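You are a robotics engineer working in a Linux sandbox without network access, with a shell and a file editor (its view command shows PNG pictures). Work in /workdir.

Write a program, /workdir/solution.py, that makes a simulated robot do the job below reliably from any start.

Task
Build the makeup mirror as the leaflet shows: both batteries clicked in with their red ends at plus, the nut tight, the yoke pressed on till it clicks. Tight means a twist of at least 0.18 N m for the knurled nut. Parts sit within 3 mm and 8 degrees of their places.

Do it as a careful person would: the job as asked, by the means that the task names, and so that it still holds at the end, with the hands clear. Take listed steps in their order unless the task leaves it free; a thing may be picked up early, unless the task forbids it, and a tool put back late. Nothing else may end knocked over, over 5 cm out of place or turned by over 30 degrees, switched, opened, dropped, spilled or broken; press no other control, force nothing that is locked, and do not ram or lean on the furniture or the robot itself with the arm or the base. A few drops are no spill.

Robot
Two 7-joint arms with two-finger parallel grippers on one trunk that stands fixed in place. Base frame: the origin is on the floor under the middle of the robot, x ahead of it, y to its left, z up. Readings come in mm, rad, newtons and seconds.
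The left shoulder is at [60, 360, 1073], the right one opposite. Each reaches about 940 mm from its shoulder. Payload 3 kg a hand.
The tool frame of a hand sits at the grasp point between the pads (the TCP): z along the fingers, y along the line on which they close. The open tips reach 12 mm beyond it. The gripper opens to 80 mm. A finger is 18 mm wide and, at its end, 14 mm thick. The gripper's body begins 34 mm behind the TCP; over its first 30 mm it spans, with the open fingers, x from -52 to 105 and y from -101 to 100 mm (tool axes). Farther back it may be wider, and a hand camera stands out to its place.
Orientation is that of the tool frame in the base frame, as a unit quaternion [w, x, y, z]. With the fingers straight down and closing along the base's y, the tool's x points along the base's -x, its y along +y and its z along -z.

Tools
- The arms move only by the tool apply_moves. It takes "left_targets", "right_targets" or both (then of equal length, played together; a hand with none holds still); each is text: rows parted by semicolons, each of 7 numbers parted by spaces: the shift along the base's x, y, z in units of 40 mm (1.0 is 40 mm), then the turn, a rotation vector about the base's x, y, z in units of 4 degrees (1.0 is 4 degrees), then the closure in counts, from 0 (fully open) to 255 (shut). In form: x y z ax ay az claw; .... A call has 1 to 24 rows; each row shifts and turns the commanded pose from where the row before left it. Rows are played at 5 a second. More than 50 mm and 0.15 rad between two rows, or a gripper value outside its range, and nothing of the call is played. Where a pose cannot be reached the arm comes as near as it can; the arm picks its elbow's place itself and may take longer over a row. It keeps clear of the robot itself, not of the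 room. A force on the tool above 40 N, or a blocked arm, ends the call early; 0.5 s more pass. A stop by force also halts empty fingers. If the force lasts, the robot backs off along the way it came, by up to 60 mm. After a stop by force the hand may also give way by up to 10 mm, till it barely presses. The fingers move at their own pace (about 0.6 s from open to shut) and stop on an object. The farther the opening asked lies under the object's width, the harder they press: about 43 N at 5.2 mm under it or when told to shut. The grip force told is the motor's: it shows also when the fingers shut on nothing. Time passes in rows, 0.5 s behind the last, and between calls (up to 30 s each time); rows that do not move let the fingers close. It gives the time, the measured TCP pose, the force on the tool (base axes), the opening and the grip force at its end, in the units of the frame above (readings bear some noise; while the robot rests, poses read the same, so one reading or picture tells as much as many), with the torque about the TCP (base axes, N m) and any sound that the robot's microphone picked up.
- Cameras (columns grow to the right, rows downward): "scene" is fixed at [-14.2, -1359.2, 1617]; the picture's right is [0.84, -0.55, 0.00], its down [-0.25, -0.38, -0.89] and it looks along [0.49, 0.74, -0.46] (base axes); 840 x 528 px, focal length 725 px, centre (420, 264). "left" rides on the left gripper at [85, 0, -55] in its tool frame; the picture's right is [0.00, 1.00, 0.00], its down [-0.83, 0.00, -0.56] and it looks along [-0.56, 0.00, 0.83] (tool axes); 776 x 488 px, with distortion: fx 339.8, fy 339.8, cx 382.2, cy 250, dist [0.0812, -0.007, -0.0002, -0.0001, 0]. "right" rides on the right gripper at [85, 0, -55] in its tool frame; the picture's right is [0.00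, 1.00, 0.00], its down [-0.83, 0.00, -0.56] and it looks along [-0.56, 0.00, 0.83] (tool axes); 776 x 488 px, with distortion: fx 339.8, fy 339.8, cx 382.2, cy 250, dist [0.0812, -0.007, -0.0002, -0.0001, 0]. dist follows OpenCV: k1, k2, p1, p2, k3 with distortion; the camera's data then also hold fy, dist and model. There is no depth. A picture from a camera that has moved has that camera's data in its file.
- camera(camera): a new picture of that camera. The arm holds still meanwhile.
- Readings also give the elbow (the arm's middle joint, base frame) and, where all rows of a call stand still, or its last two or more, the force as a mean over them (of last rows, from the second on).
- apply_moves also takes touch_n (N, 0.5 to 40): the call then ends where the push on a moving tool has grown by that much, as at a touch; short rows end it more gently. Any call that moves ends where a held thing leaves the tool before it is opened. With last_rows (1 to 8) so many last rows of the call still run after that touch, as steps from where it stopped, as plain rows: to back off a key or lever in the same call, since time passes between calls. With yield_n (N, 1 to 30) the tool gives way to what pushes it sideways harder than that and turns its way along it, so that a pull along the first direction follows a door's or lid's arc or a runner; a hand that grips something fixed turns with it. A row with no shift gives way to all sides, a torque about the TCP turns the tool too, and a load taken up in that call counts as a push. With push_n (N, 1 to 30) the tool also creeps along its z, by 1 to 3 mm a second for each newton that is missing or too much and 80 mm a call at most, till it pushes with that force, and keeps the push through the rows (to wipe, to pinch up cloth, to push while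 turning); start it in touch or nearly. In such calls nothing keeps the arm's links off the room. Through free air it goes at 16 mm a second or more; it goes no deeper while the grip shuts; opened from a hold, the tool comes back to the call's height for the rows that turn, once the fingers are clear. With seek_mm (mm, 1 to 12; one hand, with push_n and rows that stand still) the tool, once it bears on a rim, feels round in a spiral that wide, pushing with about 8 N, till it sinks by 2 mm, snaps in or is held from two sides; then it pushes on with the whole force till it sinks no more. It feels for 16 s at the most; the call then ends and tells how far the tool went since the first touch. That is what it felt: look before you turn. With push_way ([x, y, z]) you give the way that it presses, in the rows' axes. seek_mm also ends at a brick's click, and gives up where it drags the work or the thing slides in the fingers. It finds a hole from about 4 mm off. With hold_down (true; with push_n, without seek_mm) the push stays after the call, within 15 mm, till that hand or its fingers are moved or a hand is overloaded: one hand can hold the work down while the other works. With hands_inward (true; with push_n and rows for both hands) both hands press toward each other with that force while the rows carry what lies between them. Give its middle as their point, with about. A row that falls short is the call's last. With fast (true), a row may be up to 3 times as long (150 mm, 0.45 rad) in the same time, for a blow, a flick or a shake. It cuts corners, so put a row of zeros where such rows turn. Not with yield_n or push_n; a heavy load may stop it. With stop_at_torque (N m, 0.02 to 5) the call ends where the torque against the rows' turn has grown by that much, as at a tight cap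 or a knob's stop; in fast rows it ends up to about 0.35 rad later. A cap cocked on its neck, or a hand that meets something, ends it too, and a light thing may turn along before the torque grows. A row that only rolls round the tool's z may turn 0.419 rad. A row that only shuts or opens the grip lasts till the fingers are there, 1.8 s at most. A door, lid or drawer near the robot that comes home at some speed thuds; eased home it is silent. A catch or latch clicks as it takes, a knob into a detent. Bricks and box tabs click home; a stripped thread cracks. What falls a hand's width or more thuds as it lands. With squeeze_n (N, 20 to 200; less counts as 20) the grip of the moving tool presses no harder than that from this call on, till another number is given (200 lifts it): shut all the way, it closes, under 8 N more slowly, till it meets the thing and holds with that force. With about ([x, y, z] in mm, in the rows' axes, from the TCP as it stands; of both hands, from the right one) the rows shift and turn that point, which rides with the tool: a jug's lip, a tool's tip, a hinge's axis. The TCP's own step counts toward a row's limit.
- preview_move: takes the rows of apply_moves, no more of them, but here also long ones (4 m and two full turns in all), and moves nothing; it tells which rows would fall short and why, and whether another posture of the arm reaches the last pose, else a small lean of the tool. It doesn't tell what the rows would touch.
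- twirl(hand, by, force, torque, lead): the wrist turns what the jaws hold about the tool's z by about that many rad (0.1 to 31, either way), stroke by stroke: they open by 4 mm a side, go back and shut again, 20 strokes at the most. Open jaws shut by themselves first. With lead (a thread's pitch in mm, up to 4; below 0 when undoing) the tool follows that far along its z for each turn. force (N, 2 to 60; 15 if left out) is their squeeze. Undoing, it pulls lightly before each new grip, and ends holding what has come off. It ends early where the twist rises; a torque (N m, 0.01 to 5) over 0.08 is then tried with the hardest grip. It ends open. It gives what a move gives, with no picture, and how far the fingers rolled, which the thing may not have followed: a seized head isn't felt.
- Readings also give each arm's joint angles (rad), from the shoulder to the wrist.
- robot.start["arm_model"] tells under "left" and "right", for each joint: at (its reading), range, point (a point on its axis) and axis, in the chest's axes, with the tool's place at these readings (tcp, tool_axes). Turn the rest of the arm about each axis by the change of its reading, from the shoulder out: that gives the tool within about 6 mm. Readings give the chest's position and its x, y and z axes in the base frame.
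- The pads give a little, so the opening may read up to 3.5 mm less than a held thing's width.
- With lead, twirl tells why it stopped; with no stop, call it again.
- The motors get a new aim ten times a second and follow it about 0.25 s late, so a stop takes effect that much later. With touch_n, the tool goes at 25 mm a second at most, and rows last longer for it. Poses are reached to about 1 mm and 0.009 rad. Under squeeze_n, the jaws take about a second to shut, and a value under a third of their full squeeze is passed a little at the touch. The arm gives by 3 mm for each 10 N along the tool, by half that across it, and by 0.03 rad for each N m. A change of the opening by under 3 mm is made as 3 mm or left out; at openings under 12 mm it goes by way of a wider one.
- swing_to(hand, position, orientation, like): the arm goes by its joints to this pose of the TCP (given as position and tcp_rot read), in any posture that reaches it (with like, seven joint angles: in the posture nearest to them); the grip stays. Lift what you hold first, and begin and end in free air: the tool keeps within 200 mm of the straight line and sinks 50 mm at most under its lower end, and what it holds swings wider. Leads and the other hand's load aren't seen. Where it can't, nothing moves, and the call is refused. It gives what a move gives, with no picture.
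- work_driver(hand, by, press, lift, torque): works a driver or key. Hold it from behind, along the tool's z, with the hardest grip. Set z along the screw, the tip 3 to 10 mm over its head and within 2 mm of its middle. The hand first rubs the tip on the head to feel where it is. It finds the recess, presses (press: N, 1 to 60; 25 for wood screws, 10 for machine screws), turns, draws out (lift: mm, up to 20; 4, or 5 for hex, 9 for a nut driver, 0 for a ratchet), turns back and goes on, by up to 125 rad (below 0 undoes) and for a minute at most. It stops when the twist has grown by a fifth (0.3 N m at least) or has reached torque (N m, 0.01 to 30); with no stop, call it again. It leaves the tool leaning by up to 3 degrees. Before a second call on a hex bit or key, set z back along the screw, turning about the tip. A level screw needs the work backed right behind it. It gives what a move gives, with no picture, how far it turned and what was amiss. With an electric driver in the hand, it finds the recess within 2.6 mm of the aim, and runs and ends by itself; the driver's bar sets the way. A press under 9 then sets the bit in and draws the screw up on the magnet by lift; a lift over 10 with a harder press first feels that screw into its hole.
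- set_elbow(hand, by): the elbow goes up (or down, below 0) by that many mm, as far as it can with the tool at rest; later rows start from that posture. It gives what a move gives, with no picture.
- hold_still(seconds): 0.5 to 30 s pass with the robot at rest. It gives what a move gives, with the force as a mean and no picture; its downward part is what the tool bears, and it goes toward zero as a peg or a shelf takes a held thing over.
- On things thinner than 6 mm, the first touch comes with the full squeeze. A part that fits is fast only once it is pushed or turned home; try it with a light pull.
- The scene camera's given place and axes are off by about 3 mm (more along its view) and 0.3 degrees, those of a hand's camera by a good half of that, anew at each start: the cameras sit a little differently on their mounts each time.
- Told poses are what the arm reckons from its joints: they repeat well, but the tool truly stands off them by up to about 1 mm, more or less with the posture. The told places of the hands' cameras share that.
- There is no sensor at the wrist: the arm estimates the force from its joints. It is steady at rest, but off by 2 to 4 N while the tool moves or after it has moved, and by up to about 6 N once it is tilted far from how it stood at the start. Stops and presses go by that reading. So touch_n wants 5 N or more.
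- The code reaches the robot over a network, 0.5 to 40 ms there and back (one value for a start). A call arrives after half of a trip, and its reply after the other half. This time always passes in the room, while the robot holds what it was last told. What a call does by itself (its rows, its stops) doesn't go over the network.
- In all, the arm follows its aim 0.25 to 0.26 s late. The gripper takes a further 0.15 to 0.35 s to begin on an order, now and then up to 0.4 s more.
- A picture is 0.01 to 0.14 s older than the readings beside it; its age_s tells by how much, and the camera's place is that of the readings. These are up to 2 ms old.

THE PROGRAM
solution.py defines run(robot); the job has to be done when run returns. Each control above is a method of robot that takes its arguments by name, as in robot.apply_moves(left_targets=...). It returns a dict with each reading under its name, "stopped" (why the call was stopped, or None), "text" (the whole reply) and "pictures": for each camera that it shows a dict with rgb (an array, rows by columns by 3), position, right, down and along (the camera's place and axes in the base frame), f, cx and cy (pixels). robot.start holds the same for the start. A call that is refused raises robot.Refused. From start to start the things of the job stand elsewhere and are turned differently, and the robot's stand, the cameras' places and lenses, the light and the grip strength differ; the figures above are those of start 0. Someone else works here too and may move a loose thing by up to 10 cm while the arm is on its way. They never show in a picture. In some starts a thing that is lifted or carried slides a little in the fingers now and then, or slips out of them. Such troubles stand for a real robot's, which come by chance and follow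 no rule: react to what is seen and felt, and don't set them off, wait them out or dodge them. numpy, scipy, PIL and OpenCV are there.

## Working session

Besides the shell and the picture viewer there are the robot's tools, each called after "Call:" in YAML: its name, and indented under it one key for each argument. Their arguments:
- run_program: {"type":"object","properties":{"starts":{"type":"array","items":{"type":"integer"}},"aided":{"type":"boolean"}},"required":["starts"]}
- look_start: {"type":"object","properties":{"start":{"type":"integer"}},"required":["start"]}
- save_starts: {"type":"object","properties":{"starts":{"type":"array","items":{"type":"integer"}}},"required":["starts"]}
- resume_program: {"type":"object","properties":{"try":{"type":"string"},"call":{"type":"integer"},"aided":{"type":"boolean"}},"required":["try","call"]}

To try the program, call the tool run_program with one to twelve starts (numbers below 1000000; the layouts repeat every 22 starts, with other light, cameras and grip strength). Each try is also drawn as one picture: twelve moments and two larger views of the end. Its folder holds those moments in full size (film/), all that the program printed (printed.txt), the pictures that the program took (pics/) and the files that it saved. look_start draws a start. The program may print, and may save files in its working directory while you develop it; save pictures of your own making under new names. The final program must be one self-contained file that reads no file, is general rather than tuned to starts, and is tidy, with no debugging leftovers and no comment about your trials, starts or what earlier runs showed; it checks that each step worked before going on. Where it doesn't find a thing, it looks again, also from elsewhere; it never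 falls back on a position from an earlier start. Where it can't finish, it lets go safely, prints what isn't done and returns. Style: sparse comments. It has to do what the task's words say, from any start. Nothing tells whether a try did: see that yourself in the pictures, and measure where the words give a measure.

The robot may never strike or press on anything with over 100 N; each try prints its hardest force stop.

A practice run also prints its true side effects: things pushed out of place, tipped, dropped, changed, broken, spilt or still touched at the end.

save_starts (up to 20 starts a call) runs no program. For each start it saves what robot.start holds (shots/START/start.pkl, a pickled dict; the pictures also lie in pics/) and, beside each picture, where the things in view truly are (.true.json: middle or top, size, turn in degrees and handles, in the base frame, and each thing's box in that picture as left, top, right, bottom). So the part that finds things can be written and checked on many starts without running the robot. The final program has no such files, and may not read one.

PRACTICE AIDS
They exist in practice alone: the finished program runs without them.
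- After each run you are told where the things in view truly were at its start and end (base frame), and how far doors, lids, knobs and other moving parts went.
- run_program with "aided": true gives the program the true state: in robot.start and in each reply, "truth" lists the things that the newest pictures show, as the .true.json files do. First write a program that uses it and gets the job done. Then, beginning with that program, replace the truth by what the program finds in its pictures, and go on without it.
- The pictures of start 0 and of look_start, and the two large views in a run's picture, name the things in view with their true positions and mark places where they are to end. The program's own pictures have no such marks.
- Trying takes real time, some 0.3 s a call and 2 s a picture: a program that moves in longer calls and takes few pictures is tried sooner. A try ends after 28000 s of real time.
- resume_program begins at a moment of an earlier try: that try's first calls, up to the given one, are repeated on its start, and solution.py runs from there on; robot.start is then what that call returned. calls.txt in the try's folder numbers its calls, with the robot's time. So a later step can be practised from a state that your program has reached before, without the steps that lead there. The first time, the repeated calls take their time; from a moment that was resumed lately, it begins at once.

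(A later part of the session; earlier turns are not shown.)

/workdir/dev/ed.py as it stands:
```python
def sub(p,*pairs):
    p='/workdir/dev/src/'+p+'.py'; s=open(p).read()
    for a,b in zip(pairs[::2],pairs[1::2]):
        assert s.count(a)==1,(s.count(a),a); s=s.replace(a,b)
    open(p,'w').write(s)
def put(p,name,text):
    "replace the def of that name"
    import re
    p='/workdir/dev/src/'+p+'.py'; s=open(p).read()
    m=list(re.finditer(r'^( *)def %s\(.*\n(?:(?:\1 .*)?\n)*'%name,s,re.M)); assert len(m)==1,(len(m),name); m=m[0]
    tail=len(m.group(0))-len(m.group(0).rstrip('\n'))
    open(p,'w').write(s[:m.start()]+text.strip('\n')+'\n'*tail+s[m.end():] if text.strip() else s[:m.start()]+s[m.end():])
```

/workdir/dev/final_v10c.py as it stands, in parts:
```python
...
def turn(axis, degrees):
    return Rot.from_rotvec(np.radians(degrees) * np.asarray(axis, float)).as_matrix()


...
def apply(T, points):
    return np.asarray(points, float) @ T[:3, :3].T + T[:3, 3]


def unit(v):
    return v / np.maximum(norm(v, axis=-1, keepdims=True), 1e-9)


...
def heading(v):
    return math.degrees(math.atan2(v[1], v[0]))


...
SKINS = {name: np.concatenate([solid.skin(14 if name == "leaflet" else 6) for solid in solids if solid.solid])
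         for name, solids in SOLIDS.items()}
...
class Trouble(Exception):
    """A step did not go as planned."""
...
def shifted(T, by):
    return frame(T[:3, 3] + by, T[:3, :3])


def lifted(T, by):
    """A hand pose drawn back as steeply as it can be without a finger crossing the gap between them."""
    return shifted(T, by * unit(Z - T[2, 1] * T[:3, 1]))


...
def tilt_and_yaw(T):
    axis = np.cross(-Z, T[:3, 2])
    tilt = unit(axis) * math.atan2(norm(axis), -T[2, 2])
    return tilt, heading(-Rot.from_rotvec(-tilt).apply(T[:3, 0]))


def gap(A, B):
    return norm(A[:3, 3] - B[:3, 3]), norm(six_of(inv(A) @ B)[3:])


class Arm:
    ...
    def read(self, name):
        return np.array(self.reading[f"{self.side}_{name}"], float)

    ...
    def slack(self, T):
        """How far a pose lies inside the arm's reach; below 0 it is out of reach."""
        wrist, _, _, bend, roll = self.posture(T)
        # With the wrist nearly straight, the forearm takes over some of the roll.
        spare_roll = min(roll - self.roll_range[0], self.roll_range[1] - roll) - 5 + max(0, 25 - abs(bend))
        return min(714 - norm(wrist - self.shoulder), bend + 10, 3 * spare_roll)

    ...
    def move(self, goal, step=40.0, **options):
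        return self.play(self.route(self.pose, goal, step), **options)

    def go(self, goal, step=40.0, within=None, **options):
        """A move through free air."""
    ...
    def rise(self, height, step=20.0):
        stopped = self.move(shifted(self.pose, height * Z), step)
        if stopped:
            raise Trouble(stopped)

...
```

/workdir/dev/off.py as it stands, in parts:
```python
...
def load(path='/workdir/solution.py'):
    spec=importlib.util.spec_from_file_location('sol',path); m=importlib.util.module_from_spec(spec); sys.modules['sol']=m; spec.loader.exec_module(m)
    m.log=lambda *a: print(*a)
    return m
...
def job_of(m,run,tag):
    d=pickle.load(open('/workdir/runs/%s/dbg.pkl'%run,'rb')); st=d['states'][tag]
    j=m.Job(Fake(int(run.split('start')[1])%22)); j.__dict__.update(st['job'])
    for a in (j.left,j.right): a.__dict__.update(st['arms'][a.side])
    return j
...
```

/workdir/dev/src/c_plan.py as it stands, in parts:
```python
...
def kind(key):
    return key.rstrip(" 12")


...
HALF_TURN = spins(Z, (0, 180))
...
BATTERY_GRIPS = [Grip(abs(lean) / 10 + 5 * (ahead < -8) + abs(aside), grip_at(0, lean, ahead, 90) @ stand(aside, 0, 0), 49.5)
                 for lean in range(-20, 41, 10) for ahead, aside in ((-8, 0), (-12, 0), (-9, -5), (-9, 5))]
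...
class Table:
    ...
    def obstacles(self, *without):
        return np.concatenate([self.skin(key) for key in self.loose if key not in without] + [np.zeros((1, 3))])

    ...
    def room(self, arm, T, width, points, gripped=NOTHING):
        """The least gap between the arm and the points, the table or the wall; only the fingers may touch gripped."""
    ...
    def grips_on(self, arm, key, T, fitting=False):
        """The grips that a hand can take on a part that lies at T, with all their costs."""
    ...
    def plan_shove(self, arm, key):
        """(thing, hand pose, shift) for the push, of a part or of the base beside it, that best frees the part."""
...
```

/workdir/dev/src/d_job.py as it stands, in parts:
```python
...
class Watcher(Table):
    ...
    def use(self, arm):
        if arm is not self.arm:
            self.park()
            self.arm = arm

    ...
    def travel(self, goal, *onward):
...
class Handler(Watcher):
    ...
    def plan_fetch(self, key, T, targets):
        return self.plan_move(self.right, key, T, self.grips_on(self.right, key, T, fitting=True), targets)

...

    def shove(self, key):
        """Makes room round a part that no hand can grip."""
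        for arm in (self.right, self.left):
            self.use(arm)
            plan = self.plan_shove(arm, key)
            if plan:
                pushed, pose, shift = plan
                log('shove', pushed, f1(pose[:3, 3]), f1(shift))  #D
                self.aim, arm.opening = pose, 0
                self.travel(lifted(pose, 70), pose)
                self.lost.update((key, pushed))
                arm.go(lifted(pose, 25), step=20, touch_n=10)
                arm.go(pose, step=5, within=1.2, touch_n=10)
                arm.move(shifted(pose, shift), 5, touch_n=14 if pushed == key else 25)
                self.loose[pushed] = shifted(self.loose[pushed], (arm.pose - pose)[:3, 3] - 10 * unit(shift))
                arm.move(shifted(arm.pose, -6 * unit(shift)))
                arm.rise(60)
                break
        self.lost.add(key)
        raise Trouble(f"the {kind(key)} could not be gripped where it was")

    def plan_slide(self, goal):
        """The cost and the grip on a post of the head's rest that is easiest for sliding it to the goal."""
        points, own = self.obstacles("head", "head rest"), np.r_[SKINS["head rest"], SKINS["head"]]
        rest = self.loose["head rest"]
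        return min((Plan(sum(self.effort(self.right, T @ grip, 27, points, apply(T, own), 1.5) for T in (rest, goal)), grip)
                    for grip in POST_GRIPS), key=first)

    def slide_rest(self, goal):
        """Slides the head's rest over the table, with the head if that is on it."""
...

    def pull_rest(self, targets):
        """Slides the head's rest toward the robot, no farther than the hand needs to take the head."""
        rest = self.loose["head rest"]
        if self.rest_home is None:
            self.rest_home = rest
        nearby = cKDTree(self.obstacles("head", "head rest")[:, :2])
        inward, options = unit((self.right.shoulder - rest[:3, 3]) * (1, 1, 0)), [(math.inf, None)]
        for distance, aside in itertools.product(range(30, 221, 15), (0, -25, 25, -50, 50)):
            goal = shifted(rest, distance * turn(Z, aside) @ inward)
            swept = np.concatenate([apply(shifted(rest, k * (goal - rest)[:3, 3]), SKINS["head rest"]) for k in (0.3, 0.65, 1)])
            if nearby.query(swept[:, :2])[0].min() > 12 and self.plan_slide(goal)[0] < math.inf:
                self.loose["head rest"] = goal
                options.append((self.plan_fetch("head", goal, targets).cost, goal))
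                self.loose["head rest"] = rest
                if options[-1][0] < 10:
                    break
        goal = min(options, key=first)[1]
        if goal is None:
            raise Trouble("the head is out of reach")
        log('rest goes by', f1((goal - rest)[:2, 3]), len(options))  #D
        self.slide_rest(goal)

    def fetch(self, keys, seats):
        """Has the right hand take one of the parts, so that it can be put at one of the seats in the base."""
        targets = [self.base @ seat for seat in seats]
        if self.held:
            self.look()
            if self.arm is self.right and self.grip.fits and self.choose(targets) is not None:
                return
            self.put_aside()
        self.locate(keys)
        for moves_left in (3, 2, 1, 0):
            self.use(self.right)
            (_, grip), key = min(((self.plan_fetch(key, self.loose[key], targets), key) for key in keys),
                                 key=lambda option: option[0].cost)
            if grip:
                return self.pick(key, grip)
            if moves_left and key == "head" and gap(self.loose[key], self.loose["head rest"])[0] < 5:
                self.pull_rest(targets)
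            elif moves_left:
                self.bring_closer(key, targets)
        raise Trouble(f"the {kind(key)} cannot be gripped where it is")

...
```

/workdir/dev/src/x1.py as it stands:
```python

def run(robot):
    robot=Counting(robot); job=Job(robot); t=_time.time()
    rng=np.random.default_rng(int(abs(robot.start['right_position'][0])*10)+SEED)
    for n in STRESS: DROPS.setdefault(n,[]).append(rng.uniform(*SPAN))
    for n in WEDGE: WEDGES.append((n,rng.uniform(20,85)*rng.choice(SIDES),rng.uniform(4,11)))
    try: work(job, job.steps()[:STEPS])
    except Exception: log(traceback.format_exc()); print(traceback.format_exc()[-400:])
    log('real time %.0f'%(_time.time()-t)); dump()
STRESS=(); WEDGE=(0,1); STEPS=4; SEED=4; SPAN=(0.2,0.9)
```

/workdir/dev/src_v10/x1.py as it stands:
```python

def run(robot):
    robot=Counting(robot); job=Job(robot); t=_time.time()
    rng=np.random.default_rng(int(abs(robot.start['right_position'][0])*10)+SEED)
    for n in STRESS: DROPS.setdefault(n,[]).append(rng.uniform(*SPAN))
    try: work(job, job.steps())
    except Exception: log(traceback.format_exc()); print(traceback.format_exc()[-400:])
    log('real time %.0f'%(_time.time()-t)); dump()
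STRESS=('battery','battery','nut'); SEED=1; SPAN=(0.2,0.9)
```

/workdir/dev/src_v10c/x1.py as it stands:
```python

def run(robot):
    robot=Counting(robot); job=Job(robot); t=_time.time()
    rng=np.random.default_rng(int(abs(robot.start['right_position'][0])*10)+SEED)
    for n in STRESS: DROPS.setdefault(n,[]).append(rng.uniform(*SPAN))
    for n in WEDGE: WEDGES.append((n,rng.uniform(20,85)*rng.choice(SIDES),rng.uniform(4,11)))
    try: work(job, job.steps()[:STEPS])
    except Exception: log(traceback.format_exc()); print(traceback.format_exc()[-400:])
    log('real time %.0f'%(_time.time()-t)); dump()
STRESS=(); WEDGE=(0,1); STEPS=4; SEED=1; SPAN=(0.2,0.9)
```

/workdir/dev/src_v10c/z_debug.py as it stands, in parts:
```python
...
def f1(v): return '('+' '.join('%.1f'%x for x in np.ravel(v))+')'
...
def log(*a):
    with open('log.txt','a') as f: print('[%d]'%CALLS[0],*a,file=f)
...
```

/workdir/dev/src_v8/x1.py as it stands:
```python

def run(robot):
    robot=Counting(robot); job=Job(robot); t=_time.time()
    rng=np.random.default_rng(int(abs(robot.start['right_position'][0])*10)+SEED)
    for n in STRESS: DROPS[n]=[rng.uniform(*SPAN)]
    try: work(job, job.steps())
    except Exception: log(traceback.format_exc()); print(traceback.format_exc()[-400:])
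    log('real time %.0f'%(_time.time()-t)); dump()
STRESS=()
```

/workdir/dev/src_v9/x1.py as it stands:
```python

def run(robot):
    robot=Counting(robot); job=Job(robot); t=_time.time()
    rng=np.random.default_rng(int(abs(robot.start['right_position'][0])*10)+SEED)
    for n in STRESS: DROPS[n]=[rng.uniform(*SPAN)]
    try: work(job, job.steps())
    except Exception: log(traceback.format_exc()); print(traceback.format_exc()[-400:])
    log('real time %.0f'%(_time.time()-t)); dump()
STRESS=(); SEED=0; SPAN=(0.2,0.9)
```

Call:
run_program:
  starts: [176,181,183,184,185,186,187,188]
  aided: true

```text
start 176: the program ran to its end; ended at 382 s after 272 calls; force stops 0; side effects: none; picture: runs/076_start176/film.png
truly, at the start (base frame, mm): mirror base middle [769.0, -129.0, 794.0], turned 3.0 degrees; battery cover middle [863.0, 87.0, 759.0], turned 119.0 degrees; column middle [647.0, -167.0, 752.0], turned -60.0 degrees; mirror head middle [913.0, -521.0, 813.0], turned -76.0 degrees; battery middle [648.0, 5.0, 755.0], turned -93.0 degrees; battery middle [692.0, 3.0, 755.0], turned 87.0 degrees; knurled nut middle [702.0, 102.0, 746.0], turned 33.0 degrees; yoke middle [637.0, -433.0, 797.0], turned -58.0 degrees; battery rest middle [670.0, 4.0, 746.0], turned -93.0 degrees; yoke rest middle [637.0, -433.0, 752.0], turned -58.0 degrees
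truly, at the end (base frame, mm): mirror base middle [769.0, -129.0, 794.0], turned 2.0 degrees; battery cover middle [863.0, 87.0, 759.0], turned 119.0 degrees; column middle [647.0, -167.0, 752.0], turned -60.0 degrees; mirror head middle [913.0, -521.0, 813.0], turned -76.0 degrees; battery middle [770.0, -156.0, 767.0], turned 2.0 degrees; battery middle [768.0, -102.0, 767.0], turned 2.0 degrees; knurled nut middle [702.0, 102.0, 746.0], turned 33.0 degrees; yoke middle [637.0, -433.0, 797.0], turned -58.0 degrees; yoke rest middle [637.0, -433.0, 752.0], turned -58.0 degrees
the first battery: wedged on purpose
the first battery: the battery had to be drawn from among the holders
the second battery: wedged on purpose
the second battery: the battery had to be drawn from among the holders
the second battery: the battery had to be drawn from among the holders
The mirror is built.

start 181: the program ran to its end; ended at 311 s after 232 calls; force stops 0; side effects: none; picture: runs/076_start181/film.png
truly, at the start (base frame, mm): mirror base middle [666.0, -227.0, 794.0], turned -177.0 degrees; battery cover middle [837.0, -140.0, 759.0], turned -176.0 degrees; column middle [763.0, -1.0, 752.0], turned 67.0 degrees; mirror head middle [953.0, -515.0, 813.0], turned -89.0 degrees; battery middle [596.0, -61.0, 755.0], turned -86.0 degrees; battery middle [640.0, -57.0, 755.0], turned 94.0 degrees; knurled nut middle [753.0, 88.0, 746.0], turned -50.0 degrees; yoke middle [733.0, -456.0, 797.0], turned -106.0 degrees; yoke rest middle [733.0, -456.0, 752.0], turned -106.0 degrees
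truly, at the end (base frame, mm): mirror base middle [664.0, -228.0, 794.0], turned -175.0 degrees; battery cover middle [837.0, -140.0, 759.0], turned -176.0 degrees; column middle [763.0, -1.0, 752.0], turned 67.0 degrees; mirror head middle [953.0, -515.0, 813.0], turned -89.0 degrees; battery middle [666.0, -255.0, 767.0], turned -176.0 degrees; battery middle [662.0, -201.0, 767.0], turned -175.0 degrees; knurled nut middle [753.0, 88.0, 746.0], turned -50.0 degrees; yoke middle [733.0, -456.0, 797.0], turned -106.0 degrees; yoke rest middle [733.0, -456.0, 752.0], turned -106.0 degrees
the first battery: wedged on purpose
the first battery: the battery had to be drawn from among the holders
the second battery: wedged on purpose
the second battery: the battery had to be drawn from among the holders
The mirror is built.

start 183: the program ran to its end; ended at 705 s after 522 calls; force stops 0; side effects: none; picture: runs/076_start183/film.png
truly, at the start (base frame, mm): mirror base middle [783.0, -191.0, 794.0], turned -130.0 degrees; battery cover middle [680.0, 264.0, 759.0], turned 67.0 degrees; column middle [785.0, 50.0, 752.0], turned 140.0 degrees; mirror head middle [837.0, -406.0, 813.0], turned -68.0 degrees; battery middle [663.0, 19.0, 755.0], turned -53.0 degrees; battery middle [698.0, 45.0, 755.0], turned 127.0 degrees; knurled nut middle [548.0, 128.0, 746.0], turned 151.0 degrees; yoke middle [582.0, -273.0, 797.0], turned -78.0 degrees; yoke rest middle [582.0, -273.0, 752.0], turned -78.0 degrees; battery rest middle [680.0, 32.0, 746.0], turned -53.0 degrees
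truly, at the end (base frame, mm): mirror base middle [729.0, -93.0, 794.0], turned -139.0 degrees; battery cover middle [680.0, 264.0, 759.0], turned 67.0 degrees; column middle [785.0, 50.0, 752.0], turned 140.0 degrees; mirror head middle [837.0, -406.0, 813.0], turned -68.0 degrees; battery middle [880.0, -302.0, 747.0], turned 42.0 degrees; battery middle [747.0, -114.0, 767.0], turned -139.0 degrees; knurled nut middle [548.0, 128.0, 746.0], turned 151.0 degrees; yoke middle [582.0, -273.0, 797.0], turned -78.0 degrees; yoke rest middle [582.0, -273.0, 752.0], turned -78.0 degrees
the first battery: stopped in row 21 (right hand): the held thing left the tool
the first battery: wedged on purpose
the first battery: the battery had to be drawn from among the holders
the first battery: the battery had to be drawn from among the holders
the second battery: wedged on purpose
the second battery: the battery had to be drawn from among the holders
the second battery: stopped in row 24 (right hand): the held thing left the tool
the second battery: the battery could not be gripped where it was
the second battery: the battery could not be gripped where it was
the second battery: the battery could not be gripped where it was
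the second battery: the battery could not be gripped where it was
the second battery: the battery could not be gripped where it was
the second battery: the battery could not be gripped where it was
the second battery: the battery could not be gripped where it was
the second battery: the battery could not be gripped where it was
the second battery: the battery could not be gripped where it was
the second battery: the battery could not be gripped where it was
Not done: the second battery

start 184: the program ran to its end; ended at 626 s after 456 calls; force stops 1, the hardest at 40 N; side effects: none; picture: runs/076_start184/film.png
truly, at the start (base frame, mm): mirror base middle [692.0, -198.0, 794.0], turned 173.0 degrees; battery cover middle [755.0, 148.0, 759.0], turned 139.0 degrees; column middle [738.0, -12.0, 752.0], turned -43.0 degrees; mirror head middle [838.0, -478.0, 813.0], turned -123.0 degrees; battery middle [527.0, 0.0, 755.0], turned -106.0 degrees; battery middle [570.0, -12.0, 755.0], turned 74.0 degrees; knurled nut middle [677.0, 328.0, 746.0], turned 160.0 degrees; yoke middle [633.0, -388.0, 797.0], turned -59.0 degrees; yoke rest middle [633.0, -388.0, 752.0], turned -59.0 degrees; battery rest middle [548.0, -6.0, 746.0], turned -106.0 degrees
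truly, at the end (base frame, mm): mirror base middle [696.0, -195.0, 794.0], turned 173.0 degrees; battery cover middle [755.0, 148.0, 759.0], turned 139.0 degrees; column middle [738.0, -12.0, 752.0], turned -43.0 degrees; mirror head middle [838.0, -478.0, 813.0], turned -123.0 degrees; battery middle [692.0, -222.0, 767.0], turned 174.0 degrees; battery middle [699.0, -168.0, 767.0], turned 172.0 degrees; knurled nut middle [677.0, 328.0, 746.0], turned 160.0 degrees; yoke middle [633.0, -388.0, 797.0], turned -59.0 degrees; yoke rest middle [633.0, -388.0, 752.0], turned -59.0 degrees
the first battery: wedged on purpose
the first battery: the battery had to be drawn from among the holders
the first battery: the battery had to be drawn from among the holders
the first battery: the battery had to be drawn from among the holders
the first battery: stopped in row 7 (right hand): the force on the tool changed by as much as was asked
the first battery: stopped in row 7 (right hand): the force on the tool changed by as much as was asked
the first battery: stopped in row 6 (right hand): the force on the tool changed by as much as was asked
the second battery: wedged on purpose
the second battery: the battery had to be drawn from among the holders
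the second battery: the battery had to be drawn from among the holders
the second battery: stopped in row 6 (right hand): the force on the tool changed by as much as was asked
the second battery: the battery had to be drawn from among the holders
The mirror is built.

start 185: the program ran to its end; ended at 382 s after 305 calls; force stops 0; side effects: none; picture: runs/076_start185/film.png
truly, at the start (base frame, mm): mirror base middle [770.0, 76.0, 794.0], turned -2.0 degrees; battery cover middle [753.0, 308.0, 759.0], turned -115.0 degrees; column middle [672.0, -52.0, 752.0], turned -177.0 degrees; mirror head middle [730.0, -387.0, 813.0], turned -94.0 degrees; battery middle [555.0, 45.0, 755.0], turned -78.0 degrees; battery middle [598.0, 54.0, 755.0], turned 102.0 degrees; knurled nut middle [594.0, 299.0, 746.0], turned 47.0 degrees; yoke middle [586.0, -416.0, 797.0], turned -89.0 degrees; battery rest middle [576.0, 50.0, 746.0], turned -78.0 degrees; mirror rest middle [730.0, -387.0, 779.0], turned -94.0 degrees
truly, at the end (base frame, mm): mirror base middle [719.0, 35.0, 794.0], turned 23.0 degrees; battery cover middle [753.0, 308.0, 759.0], turned -115.0 degrees; column middle [672.0, -52.0, 752.0], turned -177.0 degrees; mirror head middle [730.0, -387.0, 813.0], turned -94.0 degrees; battery middle [709.0, 60.0, 767.0], turned 23.0 degrees; battery middle [730.0, 11.0, 767.0], turned 24.0 degrees; knurled nut middle [594.0, 299.0, 746.0], turned 47.0 degrees; yoke middle [586.0, -416.0, 797.0], turned -89.0 degrees; yoke rest middle [586.0, -416.0, 752.0], turned -89.0 degrees; mirror rest middle [730.0, -387.0, 779.0], turned -94.0 degrees
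the first battery: wedged on purpose
the first battery: a pose was out of reach
the first battery: the battery had to be drawn from among the holders
the second battery: wedged on purpose
the second battery: the battery had to be drawn from among the holders
The mirror is built.

start 186: the program ran to its end; ended at 333 s after 244 calls; force stops 0; side effects: none; picture: runs/076_start186/film.png
truly, at the start (base frame, mm): mirror base middle [738.0, -209.0, 794.0], turned 2.0 degrees; battery cover middle [781.0, 86.0, 759.0], turned 95.0 degrees; column middle [643.0, -235.0, 752.0], turned 101.0 degrees; mirror head middle [847.0, -400.0, 813.0], turned -98.0 degrees; battery middle [571.0, 15.0, 755.0], turned -94.0 degrees; battery middle [615.0, 12.0, 755.0], turned 86.0 degrees; knurled nut middle [667.0, 197.0, 746.0], turned 63.0 degrees; yoke middle [610.0, -363.0, 797.0], turned -118.0 degrees; battery rest middle [593.0, 14.0, 746.0], turned -94.0 degrees; yoke rest middle [610.0, -363.0, 752.0], turned -118.0 degrees
truly, at the end (base frame, mm): mirror base middle [738.0, -216.0, 794.0], turned 0.0 degrees; battery cover middle [781.0, 86.0, 759.0], turned 95.0 degrees; column middle [643.0, -235.0, 752.0], turned 101.0 degrees; mirror head middle [847.0, -400.0, 813.0], turned -98.0 degrees; battery middle [738.0, -243.0, 767.0], turned 0.0 degrees; battery middle [738.0, -189.0, 767.0], turned 1.0 degrees; knurled nut middle [667.0, 197.0, 746.0], turned 63.0 degrees; yoke middle [610.0, -363.0, 797.0], turned -118.0 degrees; yoke rest middle [610.0, -363.0, 752.0], turned -118.0 degrees
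the first battery: wedged on purpose
the first battery: the battery had to be drawn from among the holders
the second battery: wedged on purpose
the second battery: the battery had to be drawn from among the holders
The mirror is built.

start 187: the program ran to its end; ended at 327 s after 239 calls; force stops 0; side effects: none; picture: runs/076_start187/film.png
truly, at the start (base frame, mm): mirror base middle [691.0, -214.0, 794.0], turned -147.0 degrees; battery cover middle [500.0, -159.0, 759.0], turned 17.0 degrees; column middle [675.0, 206.0, 752.0], turned 72.0 degrees; mirror head middle [704.0, -482.0, 813.0], turned -88.0 degrees; battery middle [586.0, 112.0, 755.0], turned -106.0 degrees; battery middle [629.0, 101.0, 755.0], turned 74.0 degrees; knurled nut middle [576.0, 224.0, 746.0], turned -29.0 degrees; yoke middle [542.0, -436.0, 797.0], turned -104.0 degrees; yoke rest middle [542.0, -436.0, 752.0], turned -104.0 degrees; battery rest middle [607.0, 106.0, 746.0], turned -106.0 degrees; mirror rest middle [704.0, -482.0, 779.0], turned -88.0 degrees
truly, at the end (base frame, mm): mirror base middle [690.0, -220.0, 794.0], turned -148.0 degrees; battery cover middle [500.0, -159.0, 759.0], turned 17.0 degrees; column middle [675.0, 206.0, 752.0], turned 72.0 degrees; mirror head middle [704.0, -482.0, 813.0], turned -88.0 degrees; battery middle [676.0, -197.0, 767.0], turned -147.0 degrees; battery middle [705.0, -243.0, 767.0], turned -149.0 degrees; knurled nut middle [576.0, 224.0, 746.0], turned -29.0 degrees; yoke middle [541.0, -439.0, 797.0], turned -104.0 degrees; yoke rest middle [542.0, -439.0, 752.0], turned -104.0 degrees; mirror rest middle [704.0, -482.0, 779.0], turned -88.0 degrees
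the first battery: wedged on purpose
the first battery: the battery had to be drawn from among the holders
the second battery: wedged on purpose
the second battery: the battery had to be drawn from among the holders
The mirror is built.

start 188: the program ran to its end; ended at 339 s after 269 calls; force stops 0; side effects: none; picture: runs/076_start188/film.png
truly, at the start (base frame, mm): mirror base middle [698.0, -190.0, 794.0], turned -177.0 degrees; battery cover middle [699.0, 260.0, 759.0], turned -6.0 degrees; column middle [637.0, -59.0, 752.0], turned -178.0 degrees; mirror head middle [695.0, -435.0, 813.0], turned -62.0 degrees; battery middle [629.0, 99.0, 755.0], turned -119.0 degrees; battery middle [667.0, 78.0, 755.0], turned 61.0 degrees; knurled nut middle [525.0, 221.0, 746.0], turned 68.0 degrees; yoke middle [525.0, -286.0, 797.0], turned -98.0 degrees; yoke rest middle [525.0, -286.0, 752.0], turned -98.0 degrees; mirror rest middle [695.0, -435.0, 779.0], turned -62.0 degrees; battery rest middle [648.0, 89.0, 746.0], turned -119.0 degrees
truly, at the end (base frame, mm): mirror base middle [698.0, -190.0, 794.0], turned -178.0 degrees; battery cover middle [699.0, 260.0, 759.0], turned -6.0 degrees; column middle [637.0, -59.0, 752.0], turned -178.0 degrees; mirror head middle [695.0, -435.0, 813.0], turned -62.0 degrees; battery middle [696.0, -163.0, 767.0], turned -178.0 degrees; battery middle [699.0, -217.0, 767.0], turned -177.0 degrees; knurled nut middle [525.0, 221.0, 746.0], turned 68.0 degrees; yoke middle [525.0, -286.0, 797.0], turned -98.0 degrees; mirror rest middle [695.0, -435.0, 779.0], turned -62.0 degrees; yoke rest middle [525.0, -286.0, 752.0], turned -98.0 degrees
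the first battery: wedged on purpose
the first battery: the battery had to be drawn from among the holders
the second battery: wedged on purpose
the second battery: the battery had to be drawn from among the holders
The mirror is built.
```

```bash
cd /workdir; grep -n -A22 "row 24 (right hand): the held" runs/076_start183/log.txt | grep -v " mv " | cut -c1-170 | head -30; grep -E "shove|TROUBLE|note batt" runs/076_start183/log.txt | tail -34 | cut -c1-170; grep -B5 "a pose was out" runs/076_start185/log.txt | cut -c1-170; ls runs/076_start183/pics | tail -3
```

```text
381:[324] TROUBLE the second battery stopped in row 24 (right hand): the held thing left the tool; the commanded pose is now the measured one
385-[329] way False False 0 32 [1017. 1015. 1002.  986.  973.]
387-[331] look r 
388-[332] way False False 0 32 [972. 974. 978. 981. 984. 984.]
390-[334] look r 
391-[335] way False False 0 32 [983. 983. 980. 977. 974. 971.]
393-[337] look r 
394-[337] sightings battery 0.58 (878.5 -302.5 746.1) z1.00 0.38 (801.1 -201.6 763.5) z1.00 0.38 (878.9 -302.5 745.4) z-0.77 0.38 (878.8 -302.5 745.6) z-0.96
395-[338] way False False 0 32 [971. 966. 937. 905.]
397-[340] look r head (837 -406 813) y-68 t0|battery (880 -302 747) y42 t114
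398-[340] confirm 0.63 0.63
399-[340] note battery 1 (878.6 -302.6 746.9) 42.0 err (-1.4 -0.6 -0.1) yaw 0.0
400-[340] shoves [(34, 'base', '(-65.0 112.6)'), (34, 'base', '(-45.0 77.9)'), (35, 'base', '(-25.0 43.3)'), (35, 'base', '(-15.6 88.6)')]
401-[342] shove base (825.5 -266.3 757.0) (-65.0 112.6 0.0)
402-[344] way False False 0 32 [905. 905. 905. 905. 905. 905. 905.]
[385] shoves []
[385] TROUBLE the second battery the battery could not be gripped where it was
[398] note battery 1 (879.2 -302.3 746.9) 42.2 err (-0.8 -0.3 -0.1) yaw 0.2
[398] shoves []
[400] shoves []
[400] TROUBLE the second battery the battery could not be gripped where it was
[413] note battery 1 (878.0 -302.3 746.9) 41.9 err (-2.0 -0.3 -0.1) yaw -0.1
[413] shoves []
[415] shoves []
[415] TROUBLE the second battery the battery could not be gripped where it was
[433] note battery 1 (879.4 -302.1 746.9) 42.5 err (-0.6 -0.1 -0.1) yaw 0.5
[433] shoves []
[435] shoves []
[435] TROUBLE the second battery the battery could not be gripped where it was
[448] note battery 1 (879.8 -302.2 746.9) 42.3 err (-0.2 -0.2 -0.1) yaw 0.3
[448] shoves []
[450] shoves []
[450] TROUBLE the second battery the battery could not be gripped where it was
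[466] note battery 1 (880.1 -302.7 746.9) 42.5 err (0.1 -0.7 -0.1) yaw 0.5
[466] shoves []
[468] shoves []
[468] TROUBLE the second battery the battery could not be gripped where it was
[483] note battery 1 (880.0 -302.5 746.9) 42.8 err (-0.0 -0.5 -0.1) yaw 0.8
[483] shoves []
[485] shoves []
[485] TROUBLE the second battery the battery could not be gripped where it was
[498] note battery 1 (879.5 -302.6 746.9) 42.3 err (-0.5 -0.6 -0.1) yaw 0.3
[498] shoves []
[500] shoves []
[500] TROUBLE the second battery the battery could not be gripped where it was
[516] note battery 1 (880.0 -302.4 746.9) 42.1 err (-0.0 -0.4 -0.1) yaw 0.1
[516] shoves []
[518] shoves []
[518] TROUBLE the second battery the battery could not be gripped where it was
[97] preview right hand would fall short: row 2, 3, 4, 5, 6, 7, 8 (row 2: joint 7 at its end (1 is at the shoulder); short by 49.0 mm and 0.0 rad; another posture of the 
[98] preview right hand would fall short: row 1, 2, 3, 4, 5, 6, 7 (row 1: joint 7 at its end (1 is at the shoulder); short by 20.0 mm and 0.0 rad; another posture of the 
[98] way poor [-75, -30, -55, -85, -60, -60, -60, -50, -15, -35, -35, -35]
[100]   mv r t129 35 (756.2 82.2 849.2) y-115 e (132.9 9.3 -119.2) 81.7 F (0.8 1.9 -0.2) Tz 0.01 w80.0  
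[102]   mv r t131 38 (755.8 81.1 849.0) y-115 e (132.5 8.2 -119.4) 81.7 F (0.4 1.3 -1.4) Tz -0.02 w80.0  
[102] TROUBLE the first battery a pose was out of reach
560_right.png
563_right.json
563_right.png
```

```bash
cd /workdir; cat > /tmp/t12.py <<'E'
import sys; sys.path.insert(0,'/workdir/dev')
import off, numpy as np, pickle
m=off.load(); globals().update({k:v for k,v in m.__dict__.items() if not k.startswith('__')})
np.set_printoptions(precision=1,suppress=True,linewidth=170)
j=off.job_of(m,'076_start183','gave up'); j.mishaps=[]
for k,T in j.loose.items(): print(k,T[:3,3],round(heading(T[:,0])))
key='battery 1'; T=j.loose[key]; arm=j.right; pts=j.obstacles(key)
rows=[]
for g in BATTERY_GRIPS:
    for spin in HALF_TURN:
        P=T@spin@g.pose
        rows.append((min(arm.slack(P),arm.slack(lifted(P,70))),min(j.room(arm,lifted(P,u),g.width+9,pts,apply(T,SKINS['battery'])) for u in (0,12,30,55)),g.width,tilt_and_yaw(P)[1],np.degrees(np.arcsin(P[2,0]))))
rows=np.array(rows); print(rows[np.argsort(-np.minimum(rows[:,0],rows[:,1]))[:10]]); print(rows[np.argsort(-rows[:,0])[:5]])
E
OMP_NUM_THREADS=1 timeout 550 python3 /tmp/t12.py
```

```text
leaflet [872.7 196.5 742. ] -100
base [727.4 -93.2 739.1] -139
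head [ 834.2 -405.1  811.8] 111
head rest [ 834.2 -405.1  811.8] 111
yoke [ 580.4 -272.8  750.8] 102
yoke rest [ 580.4 -272.8  750.8] 102
cover [678.9 263.7 741.2] 0
nut [546.8 127.9 739.8] 0
column [783.2  50.2 739.8] 0
battery rest [678.4  32.  754.7] -51
battery 1 [ 880.  -302.4  746.9] 42
[[  -7.6   -6.3   13.6 -137.9   30. ]
 [  -7.1   -8.3   13.6 -137.9   30. ]
 [  23.1  -10.    49.5  132.1   40. ]
 [  21.2  -12.7   49.5  132.1   40. ]
 [  18.7  -12.8   49.5  132.1   30. ]
 [  15.6  -12.9   49.5  132.1   30. ]
 [   9.4  -12.9   49.5  -47.9  -20. ]
 [   9.4  -12.9   49.5  132.1   20. ]
 [   6.9  -12.9   49.5  132.1   20. ]
 [   6.9  -12.9   49.5  -47.9  -20. ]]
[[ 23.1 -10.   49.5 132.1  40. ]
 [ 22.6 -17.6  49.5 132.1  40. ]
 [ 21.2 -12.7  49.5 132.1  40. ]
 [ 20.7 -13.   49.5 132.1  40. ]
 [ 18.7 -12.8  49.5 132.1  30. ]]
```

View /workdir/runs/076_start183/pics/560_right.png

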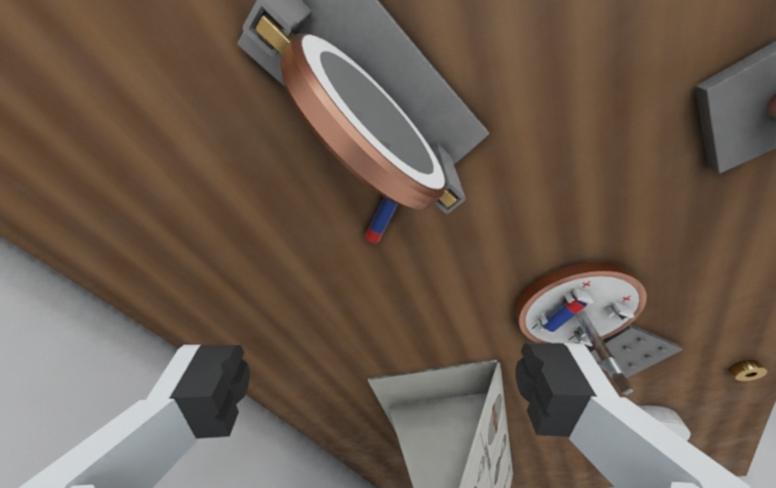

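```bash
cd /workdir; cp -r dev/src dev/src_v11a; cat > /tmp/e.py <<'E'
exec(open('/workdir/dev/ed.py').read())
put('d_job','pull_rest','''
    def pull_rest(self, key, targets=()):
        """Slides the head's rest toward the robot, no farther than the hand needs to take the head or a part beside it."""
        loose, rest = self.loose, self.loose["head rest"]
        riding = [each for each in ("head", "head rest") if gap(loose[each], rest)[0] < 5]
        nearby = cKDTree(self.obstacles(*riding)[:, :2])
        inward, options = unit((self.right.shoulder - rest[:3, 3]) * (1, 1, 0)), [(math.inf, None)]
        for distance, aside in itertools.product(range(30, 221, 15), (0, -25, 25, -50, 50)):
            goal = shifted(rest, distance * turn(Z, aside) @ inward)
            swept = np.concatenate([apply(shifted(rest, k * (goal - rest)[:3, 3]), SKINS["head rest"]) for k in (0.3, 0.65, 1)])
            if nearby.query(swept[:, :2])[0].min() > 12 and self.plan_slide(goal)[0] < math.inf:
                self.loose = loose | dict.fromkeys(riding, goal)
                plans = [self.plan_fetch(key, goal, targets)] if targets else self.grips_on(self.right, key, loose[key])
                options += [(plan.cost, goal) for plan in plans]
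                self.loose = loose
                if min(options, key=first)[0] < (10 if targets else 20):
                    break
        goal = min(options, key=first)[1]
        if goal is None:
            raise Trouble(f"the {kind(key)} is out of reach")
        log('rest goes by', f1((goal - rest)[:2, 3]), len(options))  #D
        if self.rest_home is None:
            self.rest_home = rest
        self.slide_rest(goal)
''')
sub('d_job','self.pull_rest(targets)','self.pull_rest(key, targets)')
put('d_job','shove','''
    def shove(self, key):
        """Makes room round a part that no hand can grip."""
        self.lost.add(key)
        for arm in (self.right, self.left):
            self.use(arm)
            plan = self.plan_shove(arm, key)
            if plan:
                pushed, pose, shift = plan
                log('shove', pushed, f1(pose[:3, 3]), f1(shift))  #D
                self.aim, arm.opening = pose, 0
                self.travel(lifted(pose, 70), pose)
                self.lost.add(pushed)
                arm.go(lifted(pose, 25), step=20, touch_n=10)
                arm.go(pose, step=5, within=1.2, touch_n=10)
                arm.move(shifted(pose, shift), 5, touch_n=14 if pushed == key else 25)
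                self.loose[pushed] = shifted(self.loose[pushed], (arm.pose - pose)[:3, 3] - 10 * unit(shift))
                arm.move(shifted(arm.pose, -6 * unit(shift)))
                arm.rise(60)
                break
        else:
            if key != "head" and gap(self.loose[key], self.loose["head rest"])[0] < 220:
                self.pull_rest(key)
        raise Trouble(f"the {kind(key)} could not be gripped where it was")
''')
E
python3 /tmp/e.py; grep -n "lost" dev/src/c_plan.py; grep -n "^\[40[0-9]\]\|^\[38[0-9]\]" runs/076_start183/log.txt | cut -c1-120 | head -8; python3 --version
```

```text
126:        self.loose, self.lost, self.fitted, self.mishaps, self.wall, self.views = {}, set(), [], [], 480.0, []
309:            lowest = max(T[2, 3], TABLE + 165) if load is None or "base" in self.lost else TABLE + 35
357:            if "base" in self.lost and norm((spot - self.base[:3, 3])[:2]) < 190 + radius:
442:[380] look r head (837 -406 813) y-68 t0
443:[380] sightings battery 0.61 (879.5 -301.5 746.6) z1.00 0.41 (744.6 -117.3 770.8) z1.00 0.41 (879.5 -301.8 745.8) z0
444:[381] way False False 0 32 [971. 965. 928. 905.]
445:[382]   mv r t504 7 (851.3 -318.9 886.9) y31 e (0.6 0.1 1.5) 0.3 F (-0.9 1.7 -1.7) Tz -0.15 w79.5  
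446:[383] look r head (837 -406 813) y-68 t0|battery (880 -302 747) y42 t114
447:[383] confirm 0.62 0.64
448:[383] note battery 1 (878.3 -302.7 746.9) 42.1 err (-1.7 -0.7 -0.1) yaw 0.1
449:[383] shoves []
Python 3.13.15
```

```bash
cd /workdir; cat > /tmp/e.py <<'E'
exec(open('/workdir/dev/ed.py').read())
sub('d_job','''[each for each in ("head", "head rest") if gap(loose[each], rest)[0] < 5]''','''[each for each in loose if each.startswith("head") and gap(loose[each], rest)[0] < 5]''',
'''if key != "head" and gap(self.loose[key], self.loose["head rest"])[0] < 220:''','''if key != "head" and "head rest" in self.loose and gap(self.loose[key], self.loose["head rest"])[0] < 220:''')
E
python3 /tmp/e.py; dev/rs 076_start183 'gave up' 'the second battery'
```

```text
2189 lines
[520] ===== gave up
```

Call:
resume_program:
  try: "076_start183"
  call: 520
  aided: true

```text
start 183: the program ran to its end; ended at 1238 s after 371 calls; force stops 0; side effects: none; picture: runs/077_start183/film.png
truly, at the start (base frame, mm): mirror base middle [783.0, -191.0, 794.0], turned -130.0 degrees; battery cover middle [680.0, 264.0, 759.0], turned 67.0 degrees; column middle [785.0, 50.0, 752.0], turned 140.0 degrees; mirror head middle [837.0, -406.0, 813.0], turned -68.0 degrees; battery middle [663.0, 19.0, 755.0], turned -53.0 degrees; battery middle [698.0, 45.0, 755.0], turned 127.0 degrees; knurled nut middle [548.0, 128.0, 746.0], turned 151.0 degrees; yoke middle [582.0, -273.0, 797.0], turned -78.0 degrees; yoke rest middle [582.0, -273.0, 752.0], turned -78.0 degrees; battery rest middle [680.0, 32.0, 746.0], turned -53.0 degrees
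truly, at the end (base frame, mm): mirror base middle [730.0, -92.0, 794.0], turned -140.0 degrees; battery cover middle [729.0, -92.0, 775.0], turned -27.0 degrees; column middle [730.0, -92.0, 807.0], turned 56.0 degrees; mirror head middle [730.0, -92.0, 919.0], turned 43.0 degrees; battery middle [712.0, -72.0, 767.0], turned -139.0 degrees; battery middle [747.0, -113.0, 767.0], turned -140.0 degrees; knurled nut middle [730.0, -92.0, 826.0], turned 122.0 degrees; yoke middle [730.0, -92.0, 880.0], turned -137.0 degrees; yoke rest middle [583.0, -273.0, 752.0], turned -83.0 degrees
the second battery: the battery could not be gripped where it was
the second battery: the battery could not be gripped where it was
the nut: the nut is not where it was
The mirror is built.
```

```bash
cd /workdir; grep -E "rest|TROUBLE|relay|shove|=====" runs/077_start183/log.txt | grep -v " mv \| look " | cut -c1-170 | head -40
```

```text
[532] shoves []
[534] shoves []
[534] rest goes by (-29.9 1.7) 2
[543] measure 0.69 head rest (837.6 -405.5 812.7) 111.5 [([837.0, -406.0, 779.0], -68.0, 0)]
[552] measure 0.66 head rest (809.6 -400.8 813.0) 111.3 [([809.0, -402.0, 779.0], -69.0, 0)]
[552] TROUBLE the second battery the battery could not be gripped where it was
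[566] shoves []
[568] shoves []
[568] rest goes by (-30.0 1.6) 13
[577] measure 0.71 head rest (809.7 -400.7 813.0) 111.3 [([809.0, -402.0, 779.0], -69.0, 0)]
[586] measure 0.54 head rest (784.7 -396.8 813.0) 111.3 [([785.0, -398.0, 779.0], -69.0, 0)]
[586] TROUBLE the second battery the battery could not be gripped where it was
[639] ===== the second battery
[666] ===== the cover
[692] ===== the column
[700] TROUBLE the nut the nut is not where it was
[742] ===== the nut
[802] ===== tightening the nut
[809] ===== reading the blade
[845] ===== the yoke
[871] ===== the mirror head
[878] measure 0.73 head rest (785.2 -397.0 811.8) 110.9 [([785.0, -397.0, 779.0], -69.0, 0)]
[888] measure 0.70 head rest (835.5 -405.6 812.4) 111.8 [([835.0, -406.0, 779.0], -68.0, 0)]
[888] note head rest (835.5 -405.6 812.4) 111.8 [([835.0, -406.0, 779.0], -68.0, 0)]
[888] ===== putting the head's rest back
```

```bash
cd /workdir; rm -rf dev/src_v11a; cp -r dev/src dev/src_v11; sed -i 's/^STRESS=.*/STRESS=(); WEDGE=(); STEPS=99; SEED=4; SPAN=(0.2,0.9)/' dev/src/x1.py; python3 dev/build.py final a_vision a2_parts b_arm c_plan d_job e_run; cp solution.py dev/final_v11.py; awk 'length>128 {print FILENAME": "FNR": "length}' solution.py; python3 -c "import ast;ast.parse(open('solution.py').read())"; diff dev/final_v10c.py solution.py
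```

```text
2068 lines
1088a1089,1111
>     def plan_drag(self, arm, key):
>         """(hand pose, shift) for drawing a battery lengthwise from between the holders, with one open finger on its top."""
>         T, points, options = self.loose[key], self.obstacles(key), []
>         nearby, off = cKDTree(points), (T - self.base)[:3, 3] * (1, 1, 0)
>         if norm(off) > 44 or T[2, 3] < TABLE + 15:
>             return None
>         T = at_height(T, max(T[2, 3], TABLE + 25))
>         leans = [(0, lean) for lean in range(15, 51, 5)] + [(180, -lean) for lean in range(15, 31, 5)]
>         for way in (side * unit(T[:3, 0] * (1, 1, 0)) for side in SIDES):
>             far = math.sqrt(50 ** 2 - norm(np.cross(off, way)) ** 2) - off @ way
>             lane = nearby.query(line(T[:3, 3] + 24 * way, T[:3, 3] + (24 + far) * way, 2)[0])[0].min()
>             for ahead, side, (yaw, lean) in itertools.product(range(-15, 16, 5), SIDES, leans):
>                 tip = stand(math.copysign(9, lean), side * (OPEN / 2 + 7), -12)
>                 pose = frame(T[:3, 3] + ahead * way + 7 * Z, hand(heading(way) + yaw, lean)) @ tip
>                 # The finger gains on the battery, and should not run off its end.
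>                 shift = min(2 * far, 2 * (24 - ahead)) * way
>                 cost = far / 5 + 8 * max(0, 8 - lane) + ahead
>                 for k in np.linspace(0, 1, 5):
>                     cost += cost < math.inf and self.effort(arm, shifted(pose, k * shift), OPEN, points) / 2
>                 options.append((cost, pose, shift))
>         return next(((pose, shift) for cost, pose, shift in sorted(options, key=first)[:8]
>                      if cost < math.inf and arm.reaches(pose, shifted(pose, shift))), None)
> 
1460c1483,1485
<         """Measures a thing anew, and moves a hand pose along with it."""
---
>         """Measures a thing anew, unless the rod hides it, and moves a hand pose along with it."""
>         if key != "base" and hidden(ROD + BLADE, self.base, view.eye, self.skin(key), -1).mean() > 0.5:
>             return pose
1595a1621,1637
>     def draw_out(self, key):
>         """Draws a battery that is hard to grip among the holders toward the base's rim."""
>         self.use(self.right)
>         arm = self.right
>         plan = all(grip.cost > 25 for grip in self.grips_on(arm, key, self.loose[key])) and self.plan_drag(arm, key)
>         if plan:
>             pose, shift = plan
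>             self.aim, arm.opening = pose, OPEN
>             self.travel(lifted(pose, 70), pose)
>             pose = self.follow(key, pose, arm.look(), 15)
>             self.lost.add(key)
>             arm.go(lifted(pose, 12), step=20, within=1, touch_n=10)
>             arm.lower(18, 6, 2)
>             arm.move(shifted(arm.pose, shift), 3, push_n=8, push_way=[0, 0, -1])
>             arm.rise(60, 10)
>             raise Trouble("the battery had to be drawn from among the holders")
> 
1597a1640
>         self.lost.add(key)
1605c1648
<                 self.lost.update((key, pushed))
---
>                 self.lost.add(pushed)
1613c1656,1658
<         self.lost.add(key)
---
>         else:
>             if key != "head" and "head rest" in self.loose and gap(self.loose[key], self.loose["head rest"])[0] < 220:
>                 self.pull_rest(key)
1655,1660c1700,1704
<     def pull_rest(self, targets):
<         """Slides the head's rest toward the robot, no farther than the hand needs to take the head."""
<         rest = self.loose["head rest"]
<         if self.rest_home is None:
<             self.rest_home = rest
<         nearby = cKDTree(self.obstacles("head", "head rest")[:, :2])
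---
>     def pull_rest(self, key, targets=()):
>         """Slides the head's rest toward the robot, no farther than the hand needs to take the head or a part beside it."""
>         loose, rest = self.loose, self.loose["head rest"]
>         riding = [each for each in loose if each.startswith("head") and gap(loose[each], rest)[0] < 5]
>         nearby = cKDTree(self.obstacles(*riding)[:, :2])
1666,1669c1710,1714
<                 self.loose["head rest"] = goal
<                 options.append((self.plan_fetch("head", goal, targets).cost, goal))
<                 self.loose["head rest"] = rest
<                 if options[-1][0] < 10:
---
>                 self.loose = loose | dict.fromkeys(riding, goal)
>                 plans = [self.plan_fetch(key, goal, targets)] if targets else self.grips_on(self.right, key, loose[key])
>                 options += [(plan.cost, goal) for plan in plans]
>                 self.loose = loose
>                 if min(options, key=first)[0] < (10 if targets else 20):
1673c1718,1720
<             raise Trouble("the head is out of reach")
---
>             raise Trouble(f"the {kind(key)} is out of reach")
>         if self.rest_home is None:
>             self.rest_home = rest
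1692c1739
<                 self.pull_rest(targets)
---
>                 self.pull_rest(key, targets)
1838a1886,1887
>             if in_the_way and not self.held:
>                 self.draw_out(in_the_way[0])
1980c2029
<         for failures in range(10):
---
>         for failures in range(13):
1983c2032
<                 if failures in (4, 7):
---
>                 if failures in (4, 7, 10):
```

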